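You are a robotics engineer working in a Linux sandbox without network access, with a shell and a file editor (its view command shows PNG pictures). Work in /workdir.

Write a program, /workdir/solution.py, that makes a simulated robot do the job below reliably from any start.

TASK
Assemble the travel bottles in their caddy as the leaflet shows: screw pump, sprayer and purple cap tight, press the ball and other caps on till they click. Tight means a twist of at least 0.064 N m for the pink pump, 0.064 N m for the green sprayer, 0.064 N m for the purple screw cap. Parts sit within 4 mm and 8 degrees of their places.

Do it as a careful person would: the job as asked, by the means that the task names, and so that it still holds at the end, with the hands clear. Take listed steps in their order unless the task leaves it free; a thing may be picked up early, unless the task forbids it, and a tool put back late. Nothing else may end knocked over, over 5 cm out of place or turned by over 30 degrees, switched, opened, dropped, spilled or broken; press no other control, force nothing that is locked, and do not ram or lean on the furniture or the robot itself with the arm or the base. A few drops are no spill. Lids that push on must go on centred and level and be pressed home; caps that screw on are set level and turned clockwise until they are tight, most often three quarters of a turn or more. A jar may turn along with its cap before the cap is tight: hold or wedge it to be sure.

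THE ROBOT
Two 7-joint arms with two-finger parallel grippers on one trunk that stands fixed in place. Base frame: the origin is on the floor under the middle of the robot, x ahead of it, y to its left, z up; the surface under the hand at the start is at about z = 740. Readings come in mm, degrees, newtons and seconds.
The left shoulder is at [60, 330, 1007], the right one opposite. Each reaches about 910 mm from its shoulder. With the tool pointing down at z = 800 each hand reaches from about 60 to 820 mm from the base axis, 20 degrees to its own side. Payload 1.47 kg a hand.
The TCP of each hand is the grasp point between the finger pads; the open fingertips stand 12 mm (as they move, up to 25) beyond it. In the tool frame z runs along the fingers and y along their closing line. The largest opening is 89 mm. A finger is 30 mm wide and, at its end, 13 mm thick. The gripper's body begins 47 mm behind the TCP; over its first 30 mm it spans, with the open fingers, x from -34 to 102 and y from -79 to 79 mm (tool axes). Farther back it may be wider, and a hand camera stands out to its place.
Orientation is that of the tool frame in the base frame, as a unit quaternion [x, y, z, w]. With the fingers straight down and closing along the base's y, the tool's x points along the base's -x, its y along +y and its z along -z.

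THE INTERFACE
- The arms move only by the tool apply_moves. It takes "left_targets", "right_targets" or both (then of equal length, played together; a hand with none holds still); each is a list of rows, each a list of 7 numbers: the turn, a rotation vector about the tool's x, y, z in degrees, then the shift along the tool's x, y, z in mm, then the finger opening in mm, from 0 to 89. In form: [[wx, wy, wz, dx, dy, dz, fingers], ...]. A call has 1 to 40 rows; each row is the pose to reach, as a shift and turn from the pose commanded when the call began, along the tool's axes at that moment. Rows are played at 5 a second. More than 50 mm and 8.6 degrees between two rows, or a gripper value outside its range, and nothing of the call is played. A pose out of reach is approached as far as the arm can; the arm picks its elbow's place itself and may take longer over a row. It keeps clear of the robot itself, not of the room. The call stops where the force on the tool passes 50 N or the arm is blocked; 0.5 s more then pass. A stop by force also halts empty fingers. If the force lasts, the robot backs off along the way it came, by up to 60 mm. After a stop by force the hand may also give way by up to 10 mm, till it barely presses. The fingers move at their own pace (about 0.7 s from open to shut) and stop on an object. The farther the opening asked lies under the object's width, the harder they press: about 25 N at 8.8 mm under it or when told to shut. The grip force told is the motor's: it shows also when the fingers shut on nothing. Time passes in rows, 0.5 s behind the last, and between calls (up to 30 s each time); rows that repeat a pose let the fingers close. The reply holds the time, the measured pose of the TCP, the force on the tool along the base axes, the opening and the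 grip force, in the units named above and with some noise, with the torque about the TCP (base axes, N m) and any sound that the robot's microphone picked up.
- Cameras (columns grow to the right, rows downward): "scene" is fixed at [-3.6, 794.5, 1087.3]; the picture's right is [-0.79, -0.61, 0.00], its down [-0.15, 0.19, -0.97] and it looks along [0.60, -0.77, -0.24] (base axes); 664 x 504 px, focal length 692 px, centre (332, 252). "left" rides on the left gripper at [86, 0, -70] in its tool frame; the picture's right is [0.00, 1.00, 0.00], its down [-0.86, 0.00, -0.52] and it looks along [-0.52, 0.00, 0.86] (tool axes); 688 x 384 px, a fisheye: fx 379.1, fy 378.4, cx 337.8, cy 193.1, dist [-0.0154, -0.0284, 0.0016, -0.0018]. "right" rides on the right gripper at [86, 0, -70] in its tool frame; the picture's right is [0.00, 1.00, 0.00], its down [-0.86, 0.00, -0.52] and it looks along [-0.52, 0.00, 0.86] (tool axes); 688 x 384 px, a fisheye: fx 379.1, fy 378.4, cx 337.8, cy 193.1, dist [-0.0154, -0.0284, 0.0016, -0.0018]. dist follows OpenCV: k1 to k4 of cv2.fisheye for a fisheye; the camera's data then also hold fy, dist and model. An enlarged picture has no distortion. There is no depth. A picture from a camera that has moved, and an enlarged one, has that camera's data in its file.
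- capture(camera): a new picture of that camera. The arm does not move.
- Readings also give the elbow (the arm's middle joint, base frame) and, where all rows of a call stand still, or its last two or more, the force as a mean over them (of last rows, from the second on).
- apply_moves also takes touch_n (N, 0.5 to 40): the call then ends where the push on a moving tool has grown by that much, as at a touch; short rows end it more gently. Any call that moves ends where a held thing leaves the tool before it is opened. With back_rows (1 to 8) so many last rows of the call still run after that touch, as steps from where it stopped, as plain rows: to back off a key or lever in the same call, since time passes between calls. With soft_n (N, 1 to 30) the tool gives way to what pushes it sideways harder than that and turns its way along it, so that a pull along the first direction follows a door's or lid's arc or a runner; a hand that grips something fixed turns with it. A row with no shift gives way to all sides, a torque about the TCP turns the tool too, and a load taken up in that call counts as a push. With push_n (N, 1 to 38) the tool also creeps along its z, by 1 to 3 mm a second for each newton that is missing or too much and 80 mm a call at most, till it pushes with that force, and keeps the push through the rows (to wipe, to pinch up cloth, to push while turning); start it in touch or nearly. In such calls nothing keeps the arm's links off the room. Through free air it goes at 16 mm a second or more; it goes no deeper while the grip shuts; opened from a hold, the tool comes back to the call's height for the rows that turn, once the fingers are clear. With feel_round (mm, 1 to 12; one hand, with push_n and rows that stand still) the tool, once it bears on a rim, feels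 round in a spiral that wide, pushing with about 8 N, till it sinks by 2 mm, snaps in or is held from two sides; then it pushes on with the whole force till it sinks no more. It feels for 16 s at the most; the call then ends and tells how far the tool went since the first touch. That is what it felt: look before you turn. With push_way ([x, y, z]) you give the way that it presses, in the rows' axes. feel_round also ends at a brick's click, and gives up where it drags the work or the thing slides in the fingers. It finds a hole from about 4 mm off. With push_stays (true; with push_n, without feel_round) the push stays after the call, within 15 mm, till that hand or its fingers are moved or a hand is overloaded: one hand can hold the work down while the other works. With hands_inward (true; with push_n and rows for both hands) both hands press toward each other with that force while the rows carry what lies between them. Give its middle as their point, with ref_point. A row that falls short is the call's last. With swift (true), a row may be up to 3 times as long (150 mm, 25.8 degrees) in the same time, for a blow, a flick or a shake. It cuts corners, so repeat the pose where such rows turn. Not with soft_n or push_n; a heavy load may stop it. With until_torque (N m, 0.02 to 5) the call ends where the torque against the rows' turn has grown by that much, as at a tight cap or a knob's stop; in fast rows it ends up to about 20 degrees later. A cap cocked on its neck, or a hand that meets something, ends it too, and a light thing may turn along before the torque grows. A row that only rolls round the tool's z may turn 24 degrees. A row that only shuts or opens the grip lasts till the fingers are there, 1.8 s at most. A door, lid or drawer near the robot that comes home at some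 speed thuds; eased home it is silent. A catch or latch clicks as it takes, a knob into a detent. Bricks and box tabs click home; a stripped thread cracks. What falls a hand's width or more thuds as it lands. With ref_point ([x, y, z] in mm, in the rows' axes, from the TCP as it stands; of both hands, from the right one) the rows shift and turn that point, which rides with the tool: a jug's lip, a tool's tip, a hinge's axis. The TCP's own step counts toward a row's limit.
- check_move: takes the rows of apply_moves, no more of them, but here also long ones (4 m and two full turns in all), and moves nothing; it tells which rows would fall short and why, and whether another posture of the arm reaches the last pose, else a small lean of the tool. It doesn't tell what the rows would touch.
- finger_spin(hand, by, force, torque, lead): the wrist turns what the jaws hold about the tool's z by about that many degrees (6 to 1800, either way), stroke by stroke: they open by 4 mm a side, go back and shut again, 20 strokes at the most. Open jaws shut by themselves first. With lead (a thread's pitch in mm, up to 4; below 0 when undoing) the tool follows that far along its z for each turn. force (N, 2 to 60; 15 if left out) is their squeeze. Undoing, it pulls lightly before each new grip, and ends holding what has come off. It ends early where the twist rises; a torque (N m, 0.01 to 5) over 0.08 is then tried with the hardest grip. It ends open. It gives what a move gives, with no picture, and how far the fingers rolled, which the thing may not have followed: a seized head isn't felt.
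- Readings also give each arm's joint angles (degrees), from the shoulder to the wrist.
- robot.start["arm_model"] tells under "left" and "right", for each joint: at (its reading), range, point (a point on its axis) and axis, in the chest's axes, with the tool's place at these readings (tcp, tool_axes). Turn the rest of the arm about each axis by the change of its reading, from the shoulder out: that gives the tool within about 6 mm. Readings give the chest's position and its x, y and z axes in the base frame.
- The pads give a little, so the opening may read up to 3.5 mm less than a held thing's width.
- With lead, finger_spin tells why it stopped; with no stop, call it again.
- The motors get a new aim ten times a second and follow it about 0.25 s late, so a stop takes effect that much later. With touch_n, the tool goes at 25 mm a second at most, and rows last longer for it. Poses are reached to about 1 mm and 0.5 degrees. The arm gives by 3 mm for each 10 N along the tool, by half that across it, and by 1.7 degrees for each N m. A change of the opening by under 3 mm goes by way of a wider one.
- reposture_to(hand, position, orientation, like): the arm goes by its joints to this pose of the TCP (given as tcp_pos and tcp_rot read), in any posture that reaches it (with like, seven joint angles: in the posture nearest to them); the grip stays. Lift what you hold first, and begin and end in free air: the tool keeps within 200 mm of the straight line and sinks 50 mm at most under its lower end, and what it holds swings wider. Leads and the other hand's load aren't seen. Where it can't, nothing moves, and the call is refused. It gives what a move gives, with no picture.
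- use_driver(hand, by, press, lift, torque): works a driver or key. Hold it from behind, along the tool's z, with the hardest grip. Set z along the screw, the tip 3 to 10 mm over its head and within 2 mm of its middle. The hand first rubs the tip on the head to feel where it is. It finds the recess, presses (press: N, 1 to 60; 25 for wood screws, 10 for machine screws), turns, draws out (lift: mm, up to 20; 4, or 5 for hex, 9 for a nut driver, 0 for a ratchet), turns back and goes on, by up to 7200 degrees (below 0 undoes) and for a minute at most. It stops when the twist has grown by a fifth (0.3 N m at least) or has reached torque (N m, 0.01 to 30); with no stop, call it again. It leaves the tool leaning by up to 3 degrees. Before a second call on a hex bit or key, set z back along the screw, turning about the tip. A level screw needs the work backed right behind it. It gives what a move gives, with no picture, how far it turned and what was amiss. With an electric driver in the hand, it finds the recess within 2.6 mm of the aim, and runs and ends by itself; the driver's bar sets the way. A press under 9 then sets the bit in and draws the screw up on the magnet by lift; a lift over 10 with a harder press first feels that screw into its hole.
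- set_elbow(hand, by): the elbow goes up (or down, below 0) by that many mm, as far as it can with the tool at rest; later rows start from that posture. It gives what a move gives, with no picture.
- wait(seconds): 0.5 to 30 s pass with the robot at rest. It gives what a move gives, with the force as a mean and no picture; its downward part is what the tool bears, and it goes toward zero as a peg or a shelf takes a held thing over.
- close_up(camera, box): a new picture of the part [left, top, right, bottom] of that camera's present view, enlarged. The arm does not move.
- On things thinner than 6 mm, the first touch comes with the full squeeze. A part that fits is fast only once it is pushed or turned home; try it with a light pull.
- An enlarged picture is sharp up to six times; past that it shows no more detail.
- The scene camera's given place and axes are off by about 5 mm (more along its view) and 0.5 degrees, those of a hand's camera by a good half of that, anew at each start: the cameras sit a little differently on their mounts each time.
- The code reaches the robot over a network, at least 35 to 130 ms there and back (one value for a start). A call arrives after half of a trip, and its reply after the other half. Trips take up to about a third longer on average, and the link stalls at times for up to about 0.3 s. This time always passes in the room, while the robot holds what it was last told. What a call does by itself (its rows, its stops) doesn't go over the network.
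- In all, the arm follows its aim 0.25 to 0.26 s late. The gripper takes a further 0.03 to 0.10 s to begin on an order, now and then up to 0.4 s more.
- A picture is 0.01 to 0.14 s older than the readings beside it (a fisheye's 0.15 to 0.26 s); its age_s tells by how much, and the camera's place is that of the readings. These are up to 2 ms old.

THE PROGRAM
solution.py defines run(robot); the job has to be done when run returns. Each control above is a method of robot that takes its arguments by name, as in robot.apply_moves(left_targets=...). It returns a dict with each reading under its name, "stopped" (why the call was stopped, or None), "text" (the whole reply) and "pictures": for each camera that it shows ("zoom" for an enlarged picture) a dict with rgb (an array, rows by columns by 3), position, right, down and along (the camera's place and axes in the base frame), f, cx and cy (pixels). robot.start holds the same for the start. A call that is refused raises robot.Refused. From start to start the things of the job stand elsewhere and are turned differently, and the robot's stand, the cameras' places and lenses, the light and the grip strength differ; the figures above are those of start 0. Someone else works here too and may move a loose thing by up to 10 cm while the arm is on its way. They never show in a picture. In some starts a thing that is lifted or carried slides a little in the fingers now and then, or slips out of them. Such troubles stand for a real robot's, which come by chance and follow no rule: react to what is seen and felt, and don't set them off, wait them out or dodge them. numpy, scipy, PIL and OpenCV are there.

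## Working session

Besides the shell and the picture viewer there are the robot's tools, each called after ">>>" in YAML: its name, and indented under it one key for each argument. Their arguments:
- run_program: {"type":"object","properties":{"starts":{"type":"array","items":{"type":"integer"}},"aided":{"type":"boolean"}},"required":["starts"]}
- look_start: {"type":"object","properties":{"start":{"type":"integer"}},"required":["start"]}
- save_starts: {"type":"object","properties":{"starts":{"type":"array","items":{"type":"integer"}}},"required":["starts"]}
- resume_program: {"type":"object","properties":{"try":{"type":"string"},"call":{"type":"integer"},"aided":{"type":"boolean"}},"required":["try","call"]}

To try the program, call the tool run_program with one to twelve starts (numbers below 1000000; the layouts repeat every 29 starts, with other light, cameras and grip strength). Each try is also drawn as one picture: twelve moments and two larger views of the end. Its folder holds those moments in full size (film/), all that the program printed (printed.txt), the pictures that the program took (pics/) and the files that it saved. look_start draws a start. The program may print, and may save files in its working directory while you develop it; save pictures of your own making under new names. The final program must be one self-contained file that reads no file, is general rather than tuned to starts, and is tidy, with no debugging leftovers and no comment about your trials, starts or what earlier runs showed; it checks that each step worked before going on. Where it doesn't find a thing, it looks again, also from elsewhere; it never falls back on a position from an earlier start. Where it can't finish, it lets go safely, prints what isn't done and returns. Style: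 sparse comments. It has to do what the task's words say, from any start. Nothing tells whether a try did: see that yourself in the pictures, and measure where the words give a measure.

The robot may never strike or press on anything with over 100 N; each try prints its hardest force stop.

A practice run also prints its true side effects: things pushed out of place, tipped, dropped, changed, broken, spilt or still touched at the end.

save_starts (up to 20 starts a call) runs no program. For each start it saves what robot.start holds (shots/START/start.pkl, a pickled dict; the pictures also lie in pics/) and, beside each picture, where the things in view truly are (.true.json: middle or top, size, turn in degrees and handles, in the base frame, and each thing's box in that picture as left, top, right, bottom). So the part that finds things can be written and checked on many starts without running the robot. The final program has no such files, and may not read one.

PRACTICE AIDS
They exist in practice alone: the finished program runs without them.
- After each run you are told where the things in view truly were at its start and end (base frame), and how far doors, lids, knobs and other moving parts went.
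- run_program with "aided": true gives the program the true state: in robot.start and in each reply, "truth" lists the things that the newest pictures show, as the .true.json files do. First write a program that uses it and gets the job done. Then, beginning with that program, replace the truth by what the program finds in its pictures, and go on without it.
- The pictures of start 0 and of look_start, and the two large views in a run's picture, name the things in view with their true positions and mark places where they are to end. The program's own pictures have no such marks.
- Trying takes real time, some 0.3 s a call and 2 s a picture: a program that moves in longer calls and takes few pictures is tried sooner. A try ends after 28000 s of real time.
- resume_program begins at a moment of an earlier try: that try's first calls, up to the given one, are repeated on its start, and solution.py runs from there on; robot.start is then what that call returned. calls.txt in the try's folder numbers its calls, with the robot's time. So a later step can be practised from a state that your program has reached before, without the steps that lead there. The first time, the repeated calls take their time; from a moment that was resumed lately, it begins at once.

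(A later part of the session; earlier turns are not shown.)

>>> run_program:
  starts: [116,117,120,123,126,129,138,142]
  aided: true

```text
start 116: the program ran to its end; ended at 314 s after 306 calls; force stops 0; side effects: none; picture: runs/020_start116/film.png
truly, at the start (base frame, mm): white bottle caddy middle [445.0, 234.0, 762.0], turned -1.0 degrees; pink travel bottle middle [592.0, 357.0, 786.0], turned -120.0 degrees; green travel bottle middle [703.0, 154.0, 759.0], turned 91.0 degrees; purple travel bottle middle [410.0, 18.0, 786.0], turned -157.0 degrees; pink pump middle [406.0, 147.0, 762.0], turned 6.0 degrees; pink bottle cap middle [410.0, 82.0, 762.0], turned 64.0 degrees; green sprayer middle [533.0, -2.0, 760.0], turned -67.0 degrees; green bottle cap middle [556.0, 135.0, 761.0], turned -71.0 degrees; white roller ball middle [604.0, 52.0, 769.0], turned -94.0 degrees; purple screw cap middle [617.0, 186.0, 763.0], turned -42.0 degrees; blue felt board middle [524.0, 142.0, 744.0], turned -94.0 degrees; wooden pump rack middle [599.0, -23.0, 780.0], turned -94.0 degrees; lilac t-shirt middle [648.0, 598.0, 788.0]; white washing basket middle [625.0, 590.0, 785.0], turned 180.0 degrees
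truly, at the end (base frame, mm): white bottle caddy middle [463.0, 229.0, 762.0], turned -2.0 degrees; pink travel bottle middle [402.0, 232.0, 790.0], turned -145.0 degrees; green travel bottle middle [463.0, 229.0, 790.0], turned -131.0 degrees; purple travel bottle middle [523.0, 226.0, 790.0], turned -133.0 degrees; pink pump middle [402.0, 232.0, 816.0], turned 62.0 degrees; pink bottle cap middle [410.0, 82.0, 762.0], turned 64.0 degrees; green sprayer middle [533.0, -2.0, 760.0], turned -67.0 degrees; green bottle cap middle [556.0, 135.0, 761.0], turned -71.0 degrees; white roller ball middle [604.0, 52.0, 769.0], turned -94.0 degrees; purple screw cap middle [617.0, 186.0, 763.0], turned -42.0 degrees; blue felt board middle [524.0, 142.0, 744.0], turned -94.0 degrees; wooden pump rack middle [599.0, -23.0, 780.0], turned -94.0 degrees
TROUBLE 183 the right arm finds no clear way
TROUBLE 214 the right arm finds no clear way
Setback: the right arm finds no clear way.
TROUBLE 236 the right arm finds no clear way
TROUBLE 241 the right arm finds no clear way
TROUBLE 246 the right arm finds no clear way
TROUBLE 251 the right arm finds no clear way
TROUBLE 256 the right arm finds no clear way
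TROUBLE 261 the right arm finds no clear way
TROUBLE 261 no good view of the pink pump
Setback: no good view of the pink pump.
TROUBLE 269 the right arm finds no clear way
Setback: the right arm finds no clear way.
TROUBLE 276 the right arm finds no clear way
Setback: the right arm finds no clear way.
TROUBLE 283 the right arm finds no clear way
Setback: the right arm finds no clear way.
TROUBLE 290 the right arm finds no clear way
Setback: the right arm finds no clear way.
TROUBLE 297 the right arm finds no clear way
Setback: the right arm finds no clear way.
TROUBLE 306 the right arm finds no clear way
Stopped: the right arm finds no clear way.
Not done: pink pump, green sprayer, roller ball, purple screw cap, green cap, pink cap.
finished 3 calls 306 sim 313.1 cpu 45

start 117: the program ran to its end; ended at 274 s after 264 calls; force stops 0; side effects: none; picture: runs/020_start117/film.png
truly, at the start (base frame, mm): white bottle caddy middle [455.0, 60.0, 762.0], turned -90.0 degrees; pink travel bottle middle [447.0, 377.0, 778.0], turned -173.0 degrees; green travel bottle middle [370.0, 189.0, 786.0], turned -76.0 degrees; purple travel bottle middle [318.0, -24.0, 778.0], turned -149.0 degrees; pink pump middle [486.0, -220.0, 761.0], turned -170.0 degrees; pink bottle cap middle [359.0, 130.0, 762.0], turned -20.0 degrees; green sprayer middle [558.0, 117.0, 761.0], turned -2.0 degrees; green bottle cap middle [581.0, 172.0, 761.0], turned 60.0 degrees; white roller ball middle [570.0, -25.0, 769.0], turned -90.0 degrees; purple screw cap middle [618.0, 26.0, 763.0], turned 155.0 degrees; lilac t-shirt middle [597.0, 548.0, 788.0]; wooden pump rack middle [570.0, -100.0, 780.0], turned -90.0 degrees; white washing basket middle [575.0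, 540.0, 785.0], turned -180.0 degrees; blue felt board middle [485.0, 60.0, 744.0], turned -90.0 degrees; folded lilac t-shirt middle [519.0, -434.0, 769.0], turned -89.0 degrees; folded lilac t-shirt middle [536.0, -429.0, 749.0], turned -91.0 degrees
truly, at the end (base frame, mm): white bottle caddy middle [455.0, 60.0, 762.0], turned -90.0 degrees; pink travel bottle middle [456.0, 119.0, 790.0], turned 107.0 degrees; green travel bottle middle [456.0, 59.0, 790.0], turned -92.0 degrees; purple travel bottle middle [455.0, 0.0, 790.0], turned -142.0 degrees; pink pump middle [489.0, -218.0, 762.0], turned -171.0 degrees; pink bottle cap middle [359.0, 130.0, 762.0], turned -20.0 degrees; green sprayer middle [561.0, 113.0, 766.0], turned 2.0 degrees; green bottle cap middle [581.0, 172.0, 761.0], turned 60.0 degrees; white roller ball middle [570.0, -25.0, 769.0], turned -90.0 degrees; purple screw cap middle [618.0, 26.0, 763.0], turned 155.0 degrees; wooden pump rack middle [570.0, -100.0, 780.0], turned -90.0 degrees; folded lilac t-shirt middle [519.0, -434.0, 769.0], turned -89.0 degrees; blue felt board middle [485.0, 60.0, 744.0], turned -90.0 degrees; folded lilac t-shirt middle [536.0, -429.0, 749.0], turned -91.0 degrees; travel bottle leaflet middle [814.0, 27.0, 873.0], turned -86.0 degrees
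TROUBLE 169 the left arm finds no clear way
Setback: the left arm finds no clear way.
TROUBLE 219 the left arm finds no clear way
Setback: the left arm finds no clear way.
TROUBLE 227 the left arm finds no clear way
Setback: the left arm finds no clear way.
TROUBLE 234 the left arm finds no clear way
Setback: the left arm finds no clear way.
TROUBLE 241 the left arm finds no clear way
Setback: the left arm finds no clear way.
TROUBLE 248 the left arm finds no clear way
Setback: the left arm finds no clear way.
TROUBLE 255 the left arm finds no clear way
Setback: the left arm finds no clear way.
TROUBLE 264 the left arm finds no clear way
Stopped: the left arm finds no clear way.
Not done: pink pump, green sprayer, roller ball, purple screw cap, green cap, pink cap.
finished 3 calls 264 sim 273.0 cpu 45

start 120: the program ran to its end; ended at 456 s after 337 calls; force stops 0; side effects: sprayer green is still touched; picture: runs/020_start120/film.png
truly, at the start (base frame, mm): white bottle caddy middle [508.0, 2.0, 762.0], turned -85.0 degrees; pink travel bottle middle [562.0, 248.0, 786.0], turned 48.0 degrees; green travel bottle middle [647.0, 289.0, 786.0], turned -43.0 degrees; purple travel bottle middle [695.0, 196.0, 778.0], turned 27.0 degrees; pink pump middle [388.0, 119.0, 761.0], turned -175.0 degrees; pink bottle cap middle [637.0, 135.0, 762.0], turned 126.0 degrees; green sprayer middle [425.0, 38.0, 761.0], turned -129.0 degrees; green bottle cap middle [381.0, -94.0, 761.0], turned -118.0 degrees; white roller ball middle [597.0, -17.0, 769.0], turned -92.0 degrees; purple screw cap middle [418.0, -32.0, 763.0], turned 164.0 degrees; wooden pump rack middle [595.0, -92.0, 780.0], turned -92.0 degrees; blue felt board middle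 [515.0, 71.0, 744.0], turned -92.0 degrees; folded lilac t-shirt middle [569.0, -434.0, 769.0], turned -89.0 degrees; folded lilac t-shirt middle [586.0, -429.0, 749.0], turned -91.0 degrees
truly, at the end (base frame, mm): white bottle caddy middle [512.0, -2.0, 762.0], turned -86.0 degrees; pink travel bottle middle [509.0, 59.0, 790.0], turned 23.0 degrees; green travel bottle middle [512.0, -2.0, 790.0], turned -65.0 degrees; purple travel bottle middle [516.0, -62.0, 790.0], turned 27.0 degrees; pink pump middle [509.0, 59.0, 810.0], turned -55.0 degrees; pink bottle cap middle [637.0, 135.0, 762.0], turned 126.0 degrees; green sprayer middle [507.0, -1.0, 960.0], turned -66.0 degrees; green bottle cap middle [382.0, -94.0, 761.0], turned -118.0 degrees; white roller ball middle [598.0, -17.0, 769.0], turned -92.0 degrees; purple screw cap middle [418.0, -32.0, 763.0], turned 164.0 degrees; blue felt board middle [516.0, 71.0, 744.0], turned -92.0 degrees; wooden pump rack middle [595.0, -92.0, 780.0], turned -92.0 degrees; travel bottle leaflet middle [867.0, 54.0, 873.0], turned -80.0 degrees; folded lilac t-shirt middle [569.0, -434.0, 769.0], turned -89.0 degrees; folded lilac t-shirt middle [586.0, -429.0, 749.0], turned -91.0 degrees
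TROUBLE 275 the left arm finds no clear way
Setback: the left arm finds no clear way.
TROUBLE 294 the green sprayer did not go in
Setback: the green sprayer did not go in.
TROUBLE 296 no place to put the green sprayer down
Setback: no place to put the green sprayer down.
TROUBLE 313 the green sprayer did not go in
Setback: the green sprayer did not go in.
TROUBLE 315 no place to put the green sprayer down
Setback: no place to put the green sprayer down.
TROUBLE 332 the green sprayer did not go in
Setback: the green sprayer did not go in.
TROUBLE 334 no place to put the green sprayer down
Setback: no place to put the green sprayer down.
TROUBLE 337 no place to put the green sprayer down
Stopped: no place to put the green sprayer down.
Not done: green sprayer, roller ball, purple screw cap, green cap, pink cap.
finished 4 calls 337 sim 456.1 cpu 64

start 123: the program ran to its end; ended at 988 s after 759 calls; force stops 0; side effects: none; picture: runs/020_start123/film.png
truly, at the start (base frame, mm): white bottle caddy middle [492.0, -46.0, 762.0], turned -112.0 degrees; pink travel bottle middle [401.0, 208.0, 786.0], turned 91.0 degrees; green travel bottle middle [672.0, 154.0, 786.0], turned -65.0 degrees; purple travel bottle middle [561.0, 220.0, 786.0], turned 92.0 degrees; pink pump middle [708.0, 77.0, 757.0], turned -178.0 degrees; pink bottle cap middle [361.0, -88.0, 753.0], turned -98.0 degrees; green sprayer middle [756.0, -229.0, 758.0], turned 7.0 degrees; green bottle cap middle [479.0, -224.0, 761.0], turned -38.0 degrees; white roller ball middle [620.0, -125.0, 769.0], turned -90.0 degrees; purple screw cap middle [709.0, -259.0, 755.0], turned 84.0 degrees; wooden pump rack middle [620.0, -200.0, 780.0], turned -90.0 degrees;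 blue felt board middle [535.0, -40.0, 744.0], turned -90.0 degrees; lilac t-shirt middle [647.0, 448.0, 788.0]; white washing basket middle [625.0, 440.0, 785.0], turned -180.0 degrees
truly, at the end (base frame, mm): white bottle caddy middle [504.0, -39.0, 762.0], turned -114.0 degrees; pink travel bottle middle [529.0, 16.0, 790.0], turned 68.0 degrees; green travel bottle middle [504.0, -38.0, 790.0], turned -81.0 degrees; purple travel bottle middle [479.0, -93.0, 790.0], turned 31.0 degrees; pink pump middle [529.0, 16.0, 810.0], turned -98.0 degrees; pink bottle cap middle [529.0, 16.0, 847.0], turned -10.0 degrees; green sprayer middle [504.0, -38.0, 809.0], turned -121.0 degrees; green bottle cap middle [504.0, -38.0, 846.0], turned -35.0 degrees; white roller ball middle [479.0, -93.0, 832.0], turned -124.0 degrees; purple screw cap middle [479.0, -93.0, 832.0], turned 113.0 degrees; folded lilac t-shirt middle [569.0, -534.0, 769.0], turned -89.0 degrees; folded lilac t-shirt middle [586.0, -529.0, 749.0], turned -91.0 degrees
TROUBLE 208 the pink pump did not go in
Setback: the pink pump did not go in.
TROUBLE 221 the right arm finds no clear way
Setback: the right arm finds no clear way.
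TROUBLE 223 no place to put the pink pump down
Setback: no place to put the pink pump down.
TROUBLE 239 the right arm finds no clear way
Setback: the right arm finds no clear way.
TROUBLE 241 no place to put the pink pump down
Setback: no place to put the pink pump down.
TROUBLE 269 the left arm finds no clear way
Setback: the left arm finds no clear way.
TROUBLE 504 the fingers missed the roller ball
Setback: the fingers missed the roller ball.
All parts are in place and fast.
finished 9 calls 759 sim 987.6 cpu 137

start 126: the program ran to its end; ended at 503 s after 352 calls; force stops 0; side effects: sprayer green is still touched; picture: runs/020_start126/film.png
truly, at the start (base frame, mm): white bottle caddy middle [433.0, 300.0, 762.0], turned -64.0 degrees; pink travel bottle middle [247.0, 213.0, 786.0], turned -128.0 degrees; green travel bottle middle [247.0, 6.0, 786.0], turned -143.0 degrees; purple travel bottle middle [555.0, 19.0, 778.0], turned -76.0 degrees; pink pump middle [530.0, 226.0, 757.0], turned -43.0 degrees; pink bottle cap middle [382.0, -155.0, 762.0], turned -70.0 degrees; green sprayer middle [530.0, -104.0, 761.0], turned 82.0 degrees; green bottle cap middle [218.0, -130.0, 753.0], turned -94.0 degrees; white roller ball middle [470.0, -25.0, 769.0], turned -90.0 degrees; purple screw cap middle [260.0, -205.0, 763.0], turned -171.0 degrees; wooden pump rack middle [470.0, -100.0, 780.0], turned -90.0 degrees; travel bottle leaflet middle [697.0, 89.0, 873.0], turned -87.0 degrees; lilac t-shirt middle [497.0, 548.0, 788.0]; white washing basket middle [475.0, 540.0, 785.0], turned -180.0 degrees; blue felt board middle [385.0, 60.0, 744.0], turned -90.0 degrees
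truly, at the end (base frame, mm): white bottle caddy middle [436.0, 264.0, 762.0], turned -66.0 degrees; pink travel bottle middle [412.0, 320.0, 790.0], turned -104.0 degrees; green travel bottle middle [436.0, 265.0, 790.0], turned -105.0 degrees; purple travel bottle middle [460.0, 210.0, 790.0], turned -45.0 degrees; pink pump middle [412.0, 320.0, 810.0], turned 20.0 degrees; pink bottle cap middle [382.0, -155.0, 762.0], turned -70.0 degrees; green sprayer middle [314.0, 110.0, 773.0], turned -15.0 degrees; green bottle cap middle [218.0, -130.0, 753.0], turned -94.0 degrees; white roller ball middle [517.0, 57.0, 757.0], turned 32.0 degrees; purple screw cap middle [260.0, -205.0, 763.0], turned -171.0 degrees; blue felt board middle [385.0, 60.0, 744.0], turned -90.0 degrees; wooden pump rack middle [493.0, -98.0, 780.0], turned -100.0 degrees; folded lilac t-shirt middle [419.0, -434.0, 769.0], turned -89.0 degrees; folded lilac t-shirt middle [436.0, -429.0, 749.0], turned -91.0 degrees; travel bottle leaflet middle [697.0, 89.0, 873.0], turned -87.0 degrees
TROUBLE 316 something is in the way of the green sprayer
Setback: something is in the way of the green sprayer.
TROUBLE 318 the green sprayer cannot be put on as it is held
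Setback: the green sprayer cannot be put on as it is held.
TROUBLE 325 something is in the way of the green sprayer
Setback: something is in the way of the green sprayer.
TROUBLE 327 the green sprayer cannot be put on as it is held
Setback: the green sprayer cannot be put on as it is held.
TROUBLE 334 something is in the way of the green sprayer
Setback: something is in the way of the green sprayer.
TROUBLE 336 the green sprayer cannot be put on as it is held
Setback: the green sprayer cannot be put on as it is held.
TROUBLE 343 something is in the way of the green sprayer
Setback: something is in the way of the green sprayer.
TROUBLE 352 something is in the way of the green sprayer
Stopped: something is in the way of the green sprayer.
Not done: green sprayer, roller ball, purple screw cap, green cap, pink cap.
finished 4 calls 352 sim 503.1 cpu 81

start 129: the program ran to its end; ended at 1164 s after 844 calls; force stops 0; side effects: none; picture: runs/020_start129/film.png
truly, at the start (base frame, mm): white bottle caddy middle [368.0, 38.0, 762.0], turned -89.0 degrees; pink travel bottle middle [274.0, -121.0, 786.0], turned 165.0 degrees; green travel bottle middle [445.0, 284.0, 786.0], turned 72.0 degrees; purple travel bottle middle [298.0, 133.0, 786.0], turned -142.0 degrees; pink pump middle [438.0, 27.0, 762.0], turned 3.0 degrees; pink bottle cap middle [333.0, -154.0, 762.0], turned 141.0 degrees; green sprayer middle [348.0, -230.0, 766.0], turned 15.0 degrees; green bottle cap middle [486.0, 23.0, 761.0], turned 138.0 degrees; white roller ball middle [467.0, -73.0, 769.0], turned -95.0 degrees; purple screw cap middle [280.0, 44.0, 763.0], turned 175.0 degrees; wooden pump rack middle [460.0, -148.0, 780.0], turned -95.0 degrees;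 blue felt board middle [390.0, 20.0, 744.0], turned -95.0 degrees; travel bottle leaflet middle [722.0, 86.0, 873.0], turned -104.0 degrees; lilac t-shirt middle [497.0, 498.0, 788.0]; white washing basket middle [475.0, 490.0, 785.0], turned -180.0 degrees; folded lilac t-shirt middle [419.0, -484.0, 769.0], turned -89.0 degrees
truly, at the end (base frame, mm): white bottle caddy middle [373.0, 36.0, 762.0], turned -90.0 degrees; pink travel bottle middle [374.0, 96.0, 790.0], turned -174.0 degrees; green travel bottle middle [374.0, 36.0, 790.0], turned 34.0 degrees; purple travel bottle middle [374.0, -24.0, 790.0], turned -163.0 degrees; pink pump middle [374.0, 96.0, 810.0], turned 33.0 degrees; pink bottle cap middle [333.0, -154.0, 762.0], turned 141.0 degrees; green sprayer middle [316.0, 222.0, 766.0], turned 60.0 degrees; green bottle cap middle [486.0, 23.0, 761.0], turned 138.0 degrees; white roller ball middle [467.0, -73.0, 769.0], turned -95.0 degrees; purple screw cap middle [280.0, 44.0, 763.0], turned 175.0 degrees; folded lilac t-shirt middle [419.0, -484.0, 769.0], turned -89.0 degrees; folded lilac t-shirt middle [436.0, -479.0, 749.0], turned -91.0 degrees; lilac t-shirt middle [497.0, 498.0, 788.0]; white washing basket middle [475.0, 490.0, 785.0], turned -180.0 degrees
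TROUBLE 156 something is in the way to the pink pump
Setback: something is in the way to the pink pump.
TROUBLE 203 something is in the way to the pink pump
Setback: something is in the way to the pink pump.
TROUBLE 312 the left arm finds no clear way
Setback: the left arm finds no clear way.
Not done: green sprayer, roller ball, purple screw cap, green cap, pink cap.
finished 4 calls 844 sim 1163.5 cpu 230

start 138: the program ran to its end; ended at 983 s after 781 calls; force stops 0; side effects: none; picture: runs/020_start138/film.png
truly, at the start (base frame, mm): white bottle caddy middle [458.0, 79.0, 762.0], turned -92.0 degrees; pink travel bottle middle [632.0, 252.0, 786.0], turned -60.0 degrees; green travel bottle middle [376.0, 94.0, 786.0], turned 75.0 degrees; purple travel bottle middle [365.0, 325.0, 786.0], turned 37.0 degrees; pink pump middle [666.0, 187.0, 754.0], turned -165.0 degrees; pink bottle cap middle [350.0, 5.0, 762.0], turned 132.0 degrees; green sprayer middle [528.0, 57.0, 761.0], turned 38.0 degrees; green bottle cap middle [491.0, 217.0, 761.0], turned -5.0 degrees; white roller ball middle [569.0, -10.0, 769.0], turned -92.0 degrees; purple screw cap middle [358.0, -148.0, 763.0], turned -81.0 degrees; wooden pump rack middle [566.0, -86.0, 780.0], turned -92.0 degrees; blue felt board middle [488.0, 78.0, 744.0], turned -92.0 degrees; folded lilac t-shirt middle [519.0, -434.0, 769.0], turned -89.0 degrees; folded lilac t-shirt middle [536.0, -429.0, 749.0], turned -91.0 degrees; travel bottle leaflet middle [808.0, 108.0, 873.0], turned -96.0 degrees
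truly, at the end (base frame, mm): white bottle caddy middle [474.0, 73.0, 762.0], turned -93.0 degrees; pink travel bottle middle [477.0, 134.0, 790.0], turned -80.0 degrees; green travel bottle middle [475.0, 73.0, 790.0], turned 64.0 degrees; purple travel bottle middle [472.0, 14.0, 790.0], turned -25.0 degrees; pink pump middle [477.0, 134.0, 810.0], turned -133.0 degrees; pink bottle cap middle [477.0, 134.0, 847.0], turned 170.0 degrees; green sprayer middle [475.0, 73.0, 809.0], turned -109.0 degrees; green bottle cap middle [475.0, 73.0, 846.0], turned -34.0 degrees; purple screw cap middle [472.0, 14.0, 832.0], turned -57.0 degrees; folded lilac t-shirt middle [519.0, -434.0, 769.0], turned -89.0 degrees; folded lilac t-shirt middle [536.0, -429.0, 749.0], turned -91.0 degrees; white washing basket middle [575.0, 540.0, 785.0], turned 180.0 degrees; lilac t-shirt middle [598.0, 548.0, 788.0]
TROUBLE 243 the left arm finds no clear way
Setback: the left arm finds no clear way.
TROUBLE 287 the left arm finds no clear way
Setback: the left arm finds no clear way.
TROUBLE 522 the roller ball did not go in
Setback: the roller ball did not go in.
TROUBLE 599 the left arm finds no clear way
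Setback: the left arm finds no clear way.
All parts are in place and fast.
finished 9 calls 781 sim 982.5 cpu 132

start 142: the program ran to its end; ended at 952 s after 780 calls; force stops 0; side effects: none; picture: runs/020_start142/film.png
truly, at the start (base frame, mm): white bottle caddy middle [513.0, 257.0, 762.0], turned -171.0 degrees; pink travel bottle middle [453.0, 171.0, 786.0], turned -75.0 degrees; green travel bottle middle [640.0, 164.0, 786.0], turned 52.0 degrees; purple travel bottle middle [447.0, -42.0, 786.0], turned 156.0 degrees; pink pump middle [549.0, -19.0, 761.0], turned 165.0 degrees; pink bottle cap middle [546.0, -91.0, 762.0], turned 75.0 degrees; green sprayer middle [540.0, -141.0, 761.0], turned 21.0 degrees; green bottle cap middle [579.0, 99.0, 761.0], turned -25.0 degrees; white roller ball middle [629.0, 18.0, 769.0], turned -92.0 degrees; purple screw cap middle [379.0, -42.0, 753.0], turned 82.0 degrees; wooden pump rack middle [626.0, -58.0, 780.0], turned -92.0 degrees; blue felt board middle [546.0, 105.0, 744.0], turned -92.0 degrees; folded lilac t-shirt middle [569.0, -384.0, 769.0], turned -89.0 degrees; folded lilac t-shirt middle [586.0, -379.0, 749.0], turned -91.0 degrees
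truly, at the end (base frame, mm): white bottle caddy middle [529.0, 258.0, 762.0], turned -174.0 degrees; pink travel bottle middle [589.0, 265.0, 790.0], turned -64.0 degrees; green travel bottle middle [529.0, 259.0, 790.0], turned 50.0 degrees; purple travel bottle middle [470.0, 252.0, 790.0], turned -158.0 degrees; pink pump middle [589.0, 265.0, 810.0], turned -171.0 degrees; pink bottle cap middle [589.0, 265.0, 847.0], turned 125.0 degrees; green sprayer middle [529.0, 259.0, 809.0], turned -60.0 degrees; green bottle cap middle [529.0, 259.0, 846.0], turned -25.0 degrees; purple screw cap middle [470.0, 252.0, 832.0], turned 63.0 degrees; folded lilac t-shirt middle [569.0, -384.0, 769.0], turned -89.0 degrees
TROUBLE 331 the left arm finds no clear way
Setback: the left arm finds no clear way.
TROUBLE 508 the left arm finds no clear way
Setback: the left arm finds no clear way.
TROUBLE 552 the left arm finds no clear way
Setback: the left arm finds no clear way.
TROUBLE 596 the left arm finds no clear way
Setback: the left arm finds no clear way.
All parts are in place and fast.
finished 9 calls 780 sim 951.7 cpu 127
```

```bash
cd /workdir/runs; cat > /workdir/dev/lg.sh <<'E'
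# lg.sh RUN FROM TO [width]: log between calls
awk -v a=$2 -v b=$3 '{ if (match($0,/#[0-9]+ /)) n=substr($0,RSTART+1,RLENGTH-2)+0; if (n>=a && n<=b) print }' $(ls -d /workdir/runs/*_start$1 | tail -1)/log.txt | sed -e 's/^ *//' -e 's/  */ /g' -e 's/the force on the tool changed by as much as was asked; the commanded pose is now the pose measured/touch/' | cut -c1-${4:-200}
E
bash ../dev/lg.sh 116 176 184 330; echo; bash ../dev/lg.sh 116 208 216 330;  echo; bash ../dev/lg.sh 116 228 238 330; echo;  bash ../dev/lg.sh 117 162 169 330; bash ../dev/lg.sh 117 212 222 330
```

```text
#176 r 3 t233 [462.2 211.4 857.5] F [0.5 0. 0.3] Tz -0.02 w 43.6 g 0.1 j [ 171 -66 -119 105 -77 4 5] 
> check_mounted (v178) green bottle
> check_caddy (v178) green (green bottle)
fit caddy [178] like 0.49 moved [ 1.3 -0.1 -0. ] p[464.1 226.1 747.5] tilt 0.0 az -1 ERR[ 2.1 -0.9 -0.5] truetilt 0
fit green bottle [178] like 0.57 moved [-0. 0.1 -2.3] p[463.8 225.9 749.3] tilt 0.7 az 0 ERR[ 1.1 -1.8 -2.7] truetilt 0
= check_mounted -2.25 cpu 0.2
= fetch None cpu 2.2
> fetch (pink pump,green sprayer)
> plan pink pump
= plan (5.31,246,(right,right)) cpu 1.1
> study pink pump right
> examine right pink pump 
> route right [407.1 136.6 890.6] yaw53/lean0
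#179 check ['right hand would fall short: row 12, 13, 14 (row 12: joint 1 at its end (1 is at the shoulder); short by 10.0 mm and 7.0 degrees; another posture of the arm reaches the last pose)']
#180 check ['right hand would fall short: row 13, 14, 15, 16 (row 13: joint 1 at its end (1 is at the shoulder); short by 12.0 mm and 8.0 degrees; another posture of the arm reaches the last pose)']
#181 check ['right hand would fall short: row 17 (row 17: joint 1 at its end (1 is at the shoulder); short by 23.0 mm and 0.0 degrees; another posture of the arm reaches the last pose)']
#182 check ['right hand would fall short: row 18, 19 (row 18: joint 1 at its end (1 is at the shoulder); short by 26.0 mm and 0.0 degrees; another posture of the arm reaches the last pose)']
#183 check ['right hand would fall short: row 23 (row 23: joint 1 at its end (1 is at the shoulder); short by 29.0 mm and 0.0 degrees; another posture of the arm reaches the last pose)']
!! TROUBLE the right arm finds no clear way
> route right [387.1 109.6 886.2] yaw98/lean15

#210 check ['right hand would fall short: row 9, 10, 11, 12, 13, 14, 15, 16, 17, 18, 19, 20 (row 9: joint 7 at its end (1 is at the shoulder); short by 1.0 mm and 70.0 degrees; another posture of the arm reaches the last pose)']
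#211 check ['right hand would fall short: row 11, 12, 13, 14, 15, 16, 17, 18, 19, 20, 21, 22, 23, 24 (row 11: joint 7 at its end (1 is at the shoulder); short by 0.0 mm and 74.0 degrees; another posture of the arm reaches the last pose)']
#212 check ['right hand would fall short: row 12, 13, 14, 15, 16, 17, 18, 19, 20, 21, 22, 23, 24, 25, 26 (row 12: joint 7 at its end (1 is at the shoulder); short by 0.0 mm and 67.0 degrees; another posture of the arm reaches the last pose)']
#213 check ['right hand would fall short: row 13, 14, 15, 16, 17, 18, 19, 20, 21, 22, 23, 24, 25, 26, 27, 28 (row 13: joint 7 at its end (1 is at the shoulder); short by 2.0 mm and 75.0 degrees; another posture of the arm reaches the last pose)']
#214 check ['right hand would fall short: row 15, 16, 17, 18, 19, 20, 21, 22, 23, 24, 25, 26, 27, 28, 29, 30, 31, 32 (row 15: joint 1, 7 at its end (1 is at the shoulder); short by 1.0 mm and 72.0 degrees; another posture of the arm reaches the last pose)']
!! TROUBLE the right arm finds no clear way
> withdraw
#215 l 1 t266 [ 262. 518.9 1059.4] F [ 0.2 -0.3 -0.4] Tz 0.01 w 54.6 g 0.0 j [ 12 -53 -34 134 -26 93 32] 
#216 r 3 t267 [388.7 223.6 987.1] F [-0.1 0.4 -0.5] Tz -0.01 w 24.8 g 21.4 j [ 103 24 -42 100 -18 40 -116] 
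> put_on right
> hover right

#228 r 18 {'push_n': 4.0} t281 [389. 233.8 849.8] F [-1.3 -0.7 4.7] Tz -0.01 w 24.8 g 20.3 j [ 99 49 -42 84 -6 52 -90] 
#229 r 5 {'push_n': 5.0, 'feel_round': 3.0} t289 [384.6 235.8 844.3] F [ 0.3 -0.3 1.2] Tz 0.03 w 24.4 g 21.1 j [100 50 -41 84 -7 52 -88] ['the right tool went since the first touch: [-4.3, 2.1, -5.8]', 'stopped in row 5 (right hand): it sank and bears again, or is held from two sides; the commanded pose is now the measured one']
> release right pink pump
#230 r 1 t290 [384.6 235.7 844.1] F [-0.9 0.5 0.8] Tz 0.02 w 34.8 g 0.0 j [100 50 -41 84 -7 52 -88] 
#231 r 3 t291 [384.2 234.7 894.6] F [ 0.3 0. -0.3] Tz 0.01 w 34.8 g 0.2 j [100 45 -42 83 -9 57 -90] 
> fasten pink pump
> examine left pink pump 
> route right [ 260. -520. 1060.] yaw-44/lean0
#232 check ['right hand would fall short: row 24, 25 (row 24: joint 2, 7 at its end (1 is at the shoulder); short by 1.0 mm and 142.0 degrees; another posture of the arm reaches the last pose)']
#233 check ['right hand would fall short: row 25, 26 (row 25: joint 2, 7 at its end (1 is at the shoulder); short by 2.0 mm and 142.0 degrees; another posture of the arm reaches the last pose)']
#234 check ['right hand would fall short: row 23, 24 (row 23: joint 2, 7 at its end (1 is at the shoulder); short by 2.0 mm and 144.0 degrees; another posture of the arm reaches the last pose)']
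#235 check ['right hand would fall short: row 25, 26 (row 25: joint 2, 7 at its end (1 is at the shoulder); short by 2.0 mm and 142.0 degrees; another posture of the arm reaches the last pose)']
#236 check ['right hand would fall short: row 20, 21, 27, 28, 29 (row 20: joint 1, 7 at its end (1 is at the shoulder); short by 2.0 mm and 23.0 degrees; another posture of the arm reaches the last pose)']
!! TROUBLE the right arm finds no clear way
> route right [ 260. -520. 1060.] yaw-44/lean0
#237 check ['right hand would fall short: row 24, 25 (row 24: joint 2, 7 at its end (1 is at the shoulder); short by 1.0 mm and 142.0 degrees; another posture of the arm reaches the last pose)']
#238 check ['right hand would fall short: row 25, 26 (row 25: joint 2, 7 at its end (1 is at the shoulder); short by 2.0 mm and 142.0 degrees; another posture of the arm reaches the last pose)']

#164 check ['left hand would fall short: row 16, 17, 18, 19 (row 16: joint 2, 7 at its end (1 is at the shoulder); short by 2.0 mm and 83.0 degrees; another posture of the arm reaches the last pose)']
> route left [ 260. 520. 1060.] yaw44/lean0
#165 check ["left hand would fall short: row 23 (row 23: the arm would meet the robot's body; short by 0.0 mm and 82.0 degrees; another posture of the arm reaches the last pose)"]
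#166 check ["left hand would fall short: row 24 (row 24: the arm would meet the robot's body; short by 0.0 mm and 82.0 degrees; another posture of the arm reaches the last pose)"]
#167 check ["left hand would fall short: row 23 (row 23: the arm would meet the robot's body; short by 0.0 mm and 82.0 degrees; another posture of the arm reaches the last pose)"]
#168 check ["left hand would fall short: row 24 (row 24: the arm would meet the robot's body; short by 0.0 mm and 82.0 degrees; another posture of the arm reaches the last pose)"]
#169 check ["left hand would fall short: row 26, 27, 28 (row 26: the arm would meet the robot's body; short by 40.0 mm and 0.0 degrees; another posture of the arm reaches the last pose)"]
!! TROUBLE the left arm finds no clear way
> withdraw
#214 check ['left hand would fall short: row 16, 17, 18, 19 (row 16: joint 2, 7 at its end (1 is at the shoulder); short by 2.0 mm and 82.0 degrees; another posture of the arm reaches the last pose)']
> route left [ 260. 520. 1060.] yaw44/lean0
#215 check ["left hand would fall short: row 23 (row 23: the arm would meet the robot's body; short by 0.0 mm and 83.0 degrees; another posture of the arm reaches the last pose)"]
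#216 check ["left hand would fall short: row 24 (row 24: the arm would meet the robot's body; short by 0.0 mm and 83.0 degrees; another posture of the arm reaches the last pose)"]
#217 check ["left hand would fall short: row 23 (row 23: the arm would meet the robot's body; short by 0.0 mm and 82.0 degrees; another posture of the arm reaches the last pose)"]
#218 check ["left hand would fall short: row 24 (row 24: the arm would meet the robot's body; short by 0.0 mm and 82.0 degrees; another posture of the arm reaches the last pose)"]
#219 check ["left hand would fall short: row 26, 27, 28 (row 26: the arm would meet the robot's body; short by 41.0 mm and 0.0 degrees; another posture of the arm reaches the last pose)"]
!! TROUBLE the left arm finds no clear way
> withdraw
#220 l 1 t258 [ 466.4 -180.4 886.2] F [ 0.5 -0.3 0.3] Tz 0.02 w 63.3 g 0.0 j [ 42 30 11 95 -8 40 -85] 
#221 l 3 t259 [ 467.1 -179.2 955.8] F [ 0.7 0.2 -0.8] Tz 0.0 w 63.3 g 0.0 j [ 41 26 13 90 -7 50 -86] 
#222 r 1 t261 [ 261.1 -518.8 1062.3] F [ 0. 0.7 -0.6] Tz -0.02 w 64.1 g 0.0 j [ 56 -84 -38 129 -47 123 65] 
> survey 50.00
> route left [ 260. 520. 1060.] yaw44/lean0
```

```bash
cd /workdir/dev; wc -l p*.py; cat p1_arm.py
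```

```text
  260 p1_arm.py
  126 p2_shapes.py
  214 p3_view.py
  105 p4_things.py
  288 p5_scene.py
  130 p6_plan.py
  573 p7_job.py
   58 plan_all.py
 1754 total
"""Assembles the travel bottle set: bottles into the caddy, pump, sprayer, ball, screw cap, press caps."""
import collections
import copy
import functools
import itertools

import cv2
import numpy as np
from scipy import ndimage
from scipy.optimize import least_squares
from scipy.spatial import ConvexHull
from scipy.spatial.transform import Rotation

UP = np.array([0.0, 0.0, 1.0])
DOWN_TOOL = np.diag([-1.0, 1.0, -1.0])
LENS = np.array([86.0, 0.0, -70.0])
ARM_REACH = 636.0
TABLE = 740.0

# log(red / green) and log(blue / green), with white at zero
CHROMA = {'white': (0.0, 0.0), 'felt': (-0.11, 0.14), 'wood': (0.10, -0.16), 'pink': (0.44, 0.17),
          'green': (-0.42, -0.15), 'purple': (0.16, 0.40), 'lilac': (0.11, 0.26)}
LAYERS = [*CHROMA, 'dark', 'light']
CUPS = {'pink': -59.5, 'green': 0.0, 'purple': 59.5}
HOLDER = (-75.5, 0.0, 11.0)
SLANTS = (0, 180, *(side * slant for slant in (20, 35, 45, 55, 70, 80, 90, 100, 110, 135, 160) for side in (1, -1)))
# hand poses of a survey: x and y from the board's middle, z, the camera's bearing, the lean
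SURVEY = ((40, 220, 1030, -135, 0), (120, 150, 1070, 0, 30), (-120, 300, 1030, 0, 30), (-120, 220, 1070, 45, 15),
          (40, 220, 1070, 45, 0))
COMFORT, PATIENCE = 8.0, 7
PRESS, SCREW_PUSH, TIGHT = 16.0, 13.0, 0.10


class Trouble(Exception):
    """A step did not go as planned."""


def unit(v):
    v = np.asarray(v, float)
    return v / np.sqrt((v * v).sum(-1, keepdims=True) + 1e-18)


def cross(a, b):
    return a.take([1, 2, 0], -1) * b.take([2, 0, 1], -1) - a.take([2, 0, 1], -1) * b.take([1, 2, 0], -1)


def turn(rotvec):
    return Rotation.from_rotvec(rotvec, degrees=True).as_matrix()


def rotvec(matrix):
    return Rotation.from_matrix(matrix).as_rotvec(degrees=True)


def heading(degrees):
    a = np.radians(degrees)
    return np.stack([np.cos(a), np.sin(a), np.zeros_like(a)], -1)


def bearing(v):
    return np.degrees(np.arctan2(v[..., 1], v[..., 0]))


def wrap(degrees):
    return (degrees + 180.0) % 360.0 - 180.0


def angle(a, b):
    return np.degrees(np.arccos(np.clip(np.sum(unit(a) * unit(b), -1), -1, 1)))


def swing(a, b):
    """Rotation vector of the shortest turn from direction a to direction b."""
    return unit(cross(a, b)) * np.asarray(angle(a, b))[..., None]


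def attitude(yaw, lean=(0.0, 0.0, 0.0)):
    """Tool axes: pointing down with the camera towards the bearing yaw, then leant by a rotation vector."""
    return turn(lean) @ turn(np.multiply.outer(np.asarray(yaw) - 180.0, UP)) @ DOWN_TOOL


def yaw_and_lean(R):
    lean = swing(-UP, R[..., :, 2])
    return bearing(np.einsum('...ji,...j->...i', turn(lean), R[..., :, 0])), lean


def fingertip(opening):
    """How far the fingertips stand beyond the TCP; they swing on 55 mm links."""
    return np.sqrt(55.0 ** 2 - (opening / 2 - 9.0) ** 2) - 30.0


class Arm:
    def __init__(self, job, side):
        self.job, self.robot, self.side = job, job.robot, side
        self.sign = 1.0 if side == 'left' else -1.0
        start = self.robot.start
        self.shoulder = np.array(start['chest position']) + start['arm_model'][side]['point'][0]
        self.aim_p, self.aim_R = self.pose()
        self.opening = 89.0
        self.mount, self.cast = np.zeros(6), np.zeros(2)
        self.first_view = View(self, start['pictures'][side])
        self.part = self.load = None

    def reading(self, name):
        return self.job.reply[f'{self.side}_{name}']

    def pose(self):
        return np.array(self.reading('tcp_pos')), Rotation.from_quat(self.reading('tcp_rot')).as_matrix()

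    def outward(self, p):
        return bearing(np.asarray(p) - self.shoulder)

    def stretch(self, p, R):
        """Distance from the shoulder to the wrist for a tool pose."""
        z = R[..., :, 2]
        d = p - 247.0 * z - self.shoulder
        along = np.sum(d * z, -1)
        across = np.linalg.norm(d - along[..., None] * z, axis=-1)
        return np.hypot(across - 76.0, along)

    def wrist(self, p, R, near=0.0):
        """The camera's bearing from the outward direction; the last joint ends at about half a turn."""
        return near + wrap(yaw_and_lean(R)[0] - self.outward(p) - near)

    def wrist_now(self):
        return self.wrist(self.aim_p, self.aim_R, self.sign * self.reading('joint angles')[6])

    def drawn_in(self, p, R, least=0.0):
        """The point, moved towards the shoulder till it is in easy reach."""
        points = p - np.arange(least, 400.0, 10.0)[:, None] * heading(self.outward(p))
        return points[np.argmax(self.stretch(points, R) < ARM_REACH - 12)]

    def path(self, goals, step=48.0):
        """Poses from the present aim through the goals, never turning through the last joint's stop."""
        p0, R0, w0 = self.aim_p, self.aim_R, self.wrist_now()
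        poses = []
        for p1, R1 in goals:
            w1 = self.wrist(p1, R1, w0)
            if abs(w1) > 172 and abs(w1) > abs(w0) + 5:
                w1 = wrap(w1)
            yaw0, yaw1 = self.outward(p0) + w0, self.outward(p1) + w1
            lean0, lean1 = yaw_and_lean(R0)[1], yaw_and_lean(R1)[1]
            tilt = np.linalg.norm(lean1 - lean0)
            n = int(max(np.linalg.norm(p1 - p0) / step, tilt / 6.0)) + 1
            spare = np.sqrt(max((8.0 * n) ** 2 - tilt ** 2, 0.0)) * (1.0 if tilt < 1 else 0.7)
            roll = np.sign(yaw1 - yaw0) * max(abs(yaw1 - yaw0) - spare, 0.0)
            if abs(roll) > 16:
                rolls = int(abs(roll) / 23.0) + 1
            else:
                n, roll, rolls = n + int(np.ceil(abs(roll) / 4.0)), 0.0, 0
            first = p0[2] >= p1[2] - 20 and abs(w1) < abs(w0) or p0[2] > p1[2] + 20
            if first:
                poses += [(p0, attitude(yaw0 + roll * k / rolls, lean0)) for k in range(1, rolls + 1)]
            a, b = (yaw0 + roll, yaw1) if first else (yaw0, yaw1 - roll)
            for t in np.arange(1, n + 1) / n:
                poses.append((p0 + t * (p1 - p0), attitude(a + t * (b - a), lean0 + t * (lean1 - lean0))))
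            if not first:
                poses += [(p1, attitude(b + roll * k / rolls, lean1)) for k in range(1, rolls + 1)]
            p0, R0, w0 = p1, R1, w1
        return poses

    def rows(self, poses):
        return [[*rotvec(self.aim_R.T @ R).tolist(), *(self.aim_R.T @ (p - self.aim_p)).tolist(), float(self.opening)]
                for p, R in poses]

    def can_follow(self, poses):
        picked = poses[::-(len(poses) // 40 + 1)][::-1]
        try:
            reply = self.robot.check_move(**{f'{self.side}_targets': self.rows(picked)})
        except self.robot.Refused:
            return False
        return 'fall short' not in reply['text']

    def play(self, poses, **options):
        """Runs the poses; returns why they were cut short, or None."""
        for k in range(0, len(poses), 40):
            chunk = poses[k:k + 40]
            reply = self.job.call('apply_moves', **{f'{self.side}_targets': self.rows(chunk)}, **options)
            cut = self.arrived(chunk[-1], reply, 'push_n' in options)
            if cut:
                return cut
        return None

    def arrived(self, goal, reply, pushed=False):
        """Keeps track of the commanded pose, which the rows of the next call start from."""
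        p, R = self.pose()
        cut = reply['stopped'] or ('out of reach' if f'{self.side} hand out of reach' in reply['text'] else None)
        self.aim_p, self.aim_R = goal
        if cut or pushed:
            self.aim_p = p
            if angle(R[:, 0], self.aim_R[:, 0]) > 0.5 or angle(R[:, 2], self.aim_R[:, 2]) > 1.0:
                self.aim_R = R
        elif np.linalg.norm(self.reading('contact_force')) < 2.5:
            miss = p - self.aim_p
            self.aim_p = self.aim_p + np.where(abs(miss) > 3.0, 0.8, 0.2) * miss
            slant = rotvec(R @ self.aim_R.T)
            self.aim_R = turn(slant * (1.0 if np.linalg.norm(slant) > 1.0 else 0.3)) @ self.aim_R
        return cut

    def go(self, p=None, R=None, step=48.0, **options):
        goal = (self.aim_p if p is None else np.asarray(p, float), self.aim_R if R is None else R)
        return self.play(self.path([goal], step), **options)

    def steer(self, p, R=None, **options):
        """Like go, but reckoned from where the tool really is."""
        now_p, now_R = self.pose()
        return self.go(self.aim_p + p - now_p, None if R is None else R @ now_R.T @ self.aim_R, **options)

    def trim(self, p, tolerance):
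        for _ in range(5):
            miss = p - self.pose()[0]
            size = np.linalg.norm(miss * [1, 1, 0.5])
            if size < tolerance:
                return
            self.play([(self.aim_p + miss * (0.9 if size > 1.5 else 0.5), self.aim_R)] * 2)

    def rolled(self, degrees, step=23.0):
        count = int(np.ceil(abs(degrees) / step))
        return [(self.aim_p, self.aim_R @ turn(degrees * k / count * UP)) for k in range(1, count + 1)]

    def push(self, force, rows, **options):
        """Creeps straight down with that force."""
        return self.play([(self.aim_p, self.aim_R)] * min(int(rows), 40), push_n=force,
                         push_way=(-self.aim_R[2]).tolist(), **options)

    def grip(self, opening):
        self.opening = opening
        self.play([(self.aim_p, self.aim_R)])
        return self.reading('width')

    def grips(self, part):
        return -4.0 < self.reading('width') - 2 * part.radius < 2.5

    def held(self):
        p, R = self.pose()
        return self.load.at(p + R @ self.load.p, R @ self.load.R)

    def hold(self, part):
        """Notes how a part lies in the hand; the pads centre it."""
        p, R = self.pose()
        axis = unit(R.T @ part.axis * [1, 0, 1])
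        middle = np.mean(part.grip)
        self.load = part.at(R.T @ (part.point(middle * UP) - p) * [1, 0, 1] - axis * middle, upright(axis))

    def points(self):
        if self.load is None:
            return hand_points(max(round(self.opening), 10))
        return np.concatenate([hand_points(self.load.spread), self.load.point(self.load.corners[::3])])

    def look(self, points=None):
        """A picture from the hand camera, enlarged to the points if there are any."""
        self.job.call('wait', seconds=0.5)
        if points is None:
            return View(self, self.job.call('capture', camera=self.side)['pictures'][self.side])
        (p, R), first = self.pose(), self.first_view
        pixels, size = first.project(first.p + (points - p) @ R @ first.R.T), first.rgb.shape[1::-1]
        low = np.clip(pixels.min(0) - 30, 0, np.subtract(size, 60))
        high = np.clip(pixels.max(0) + 30, low + 60, size)
        reply = self.job.call('close_up', camera=self.side, box=[int(v) for v in (*low, *high)])
        return View(self, reply['pictures']['zoom'])
```

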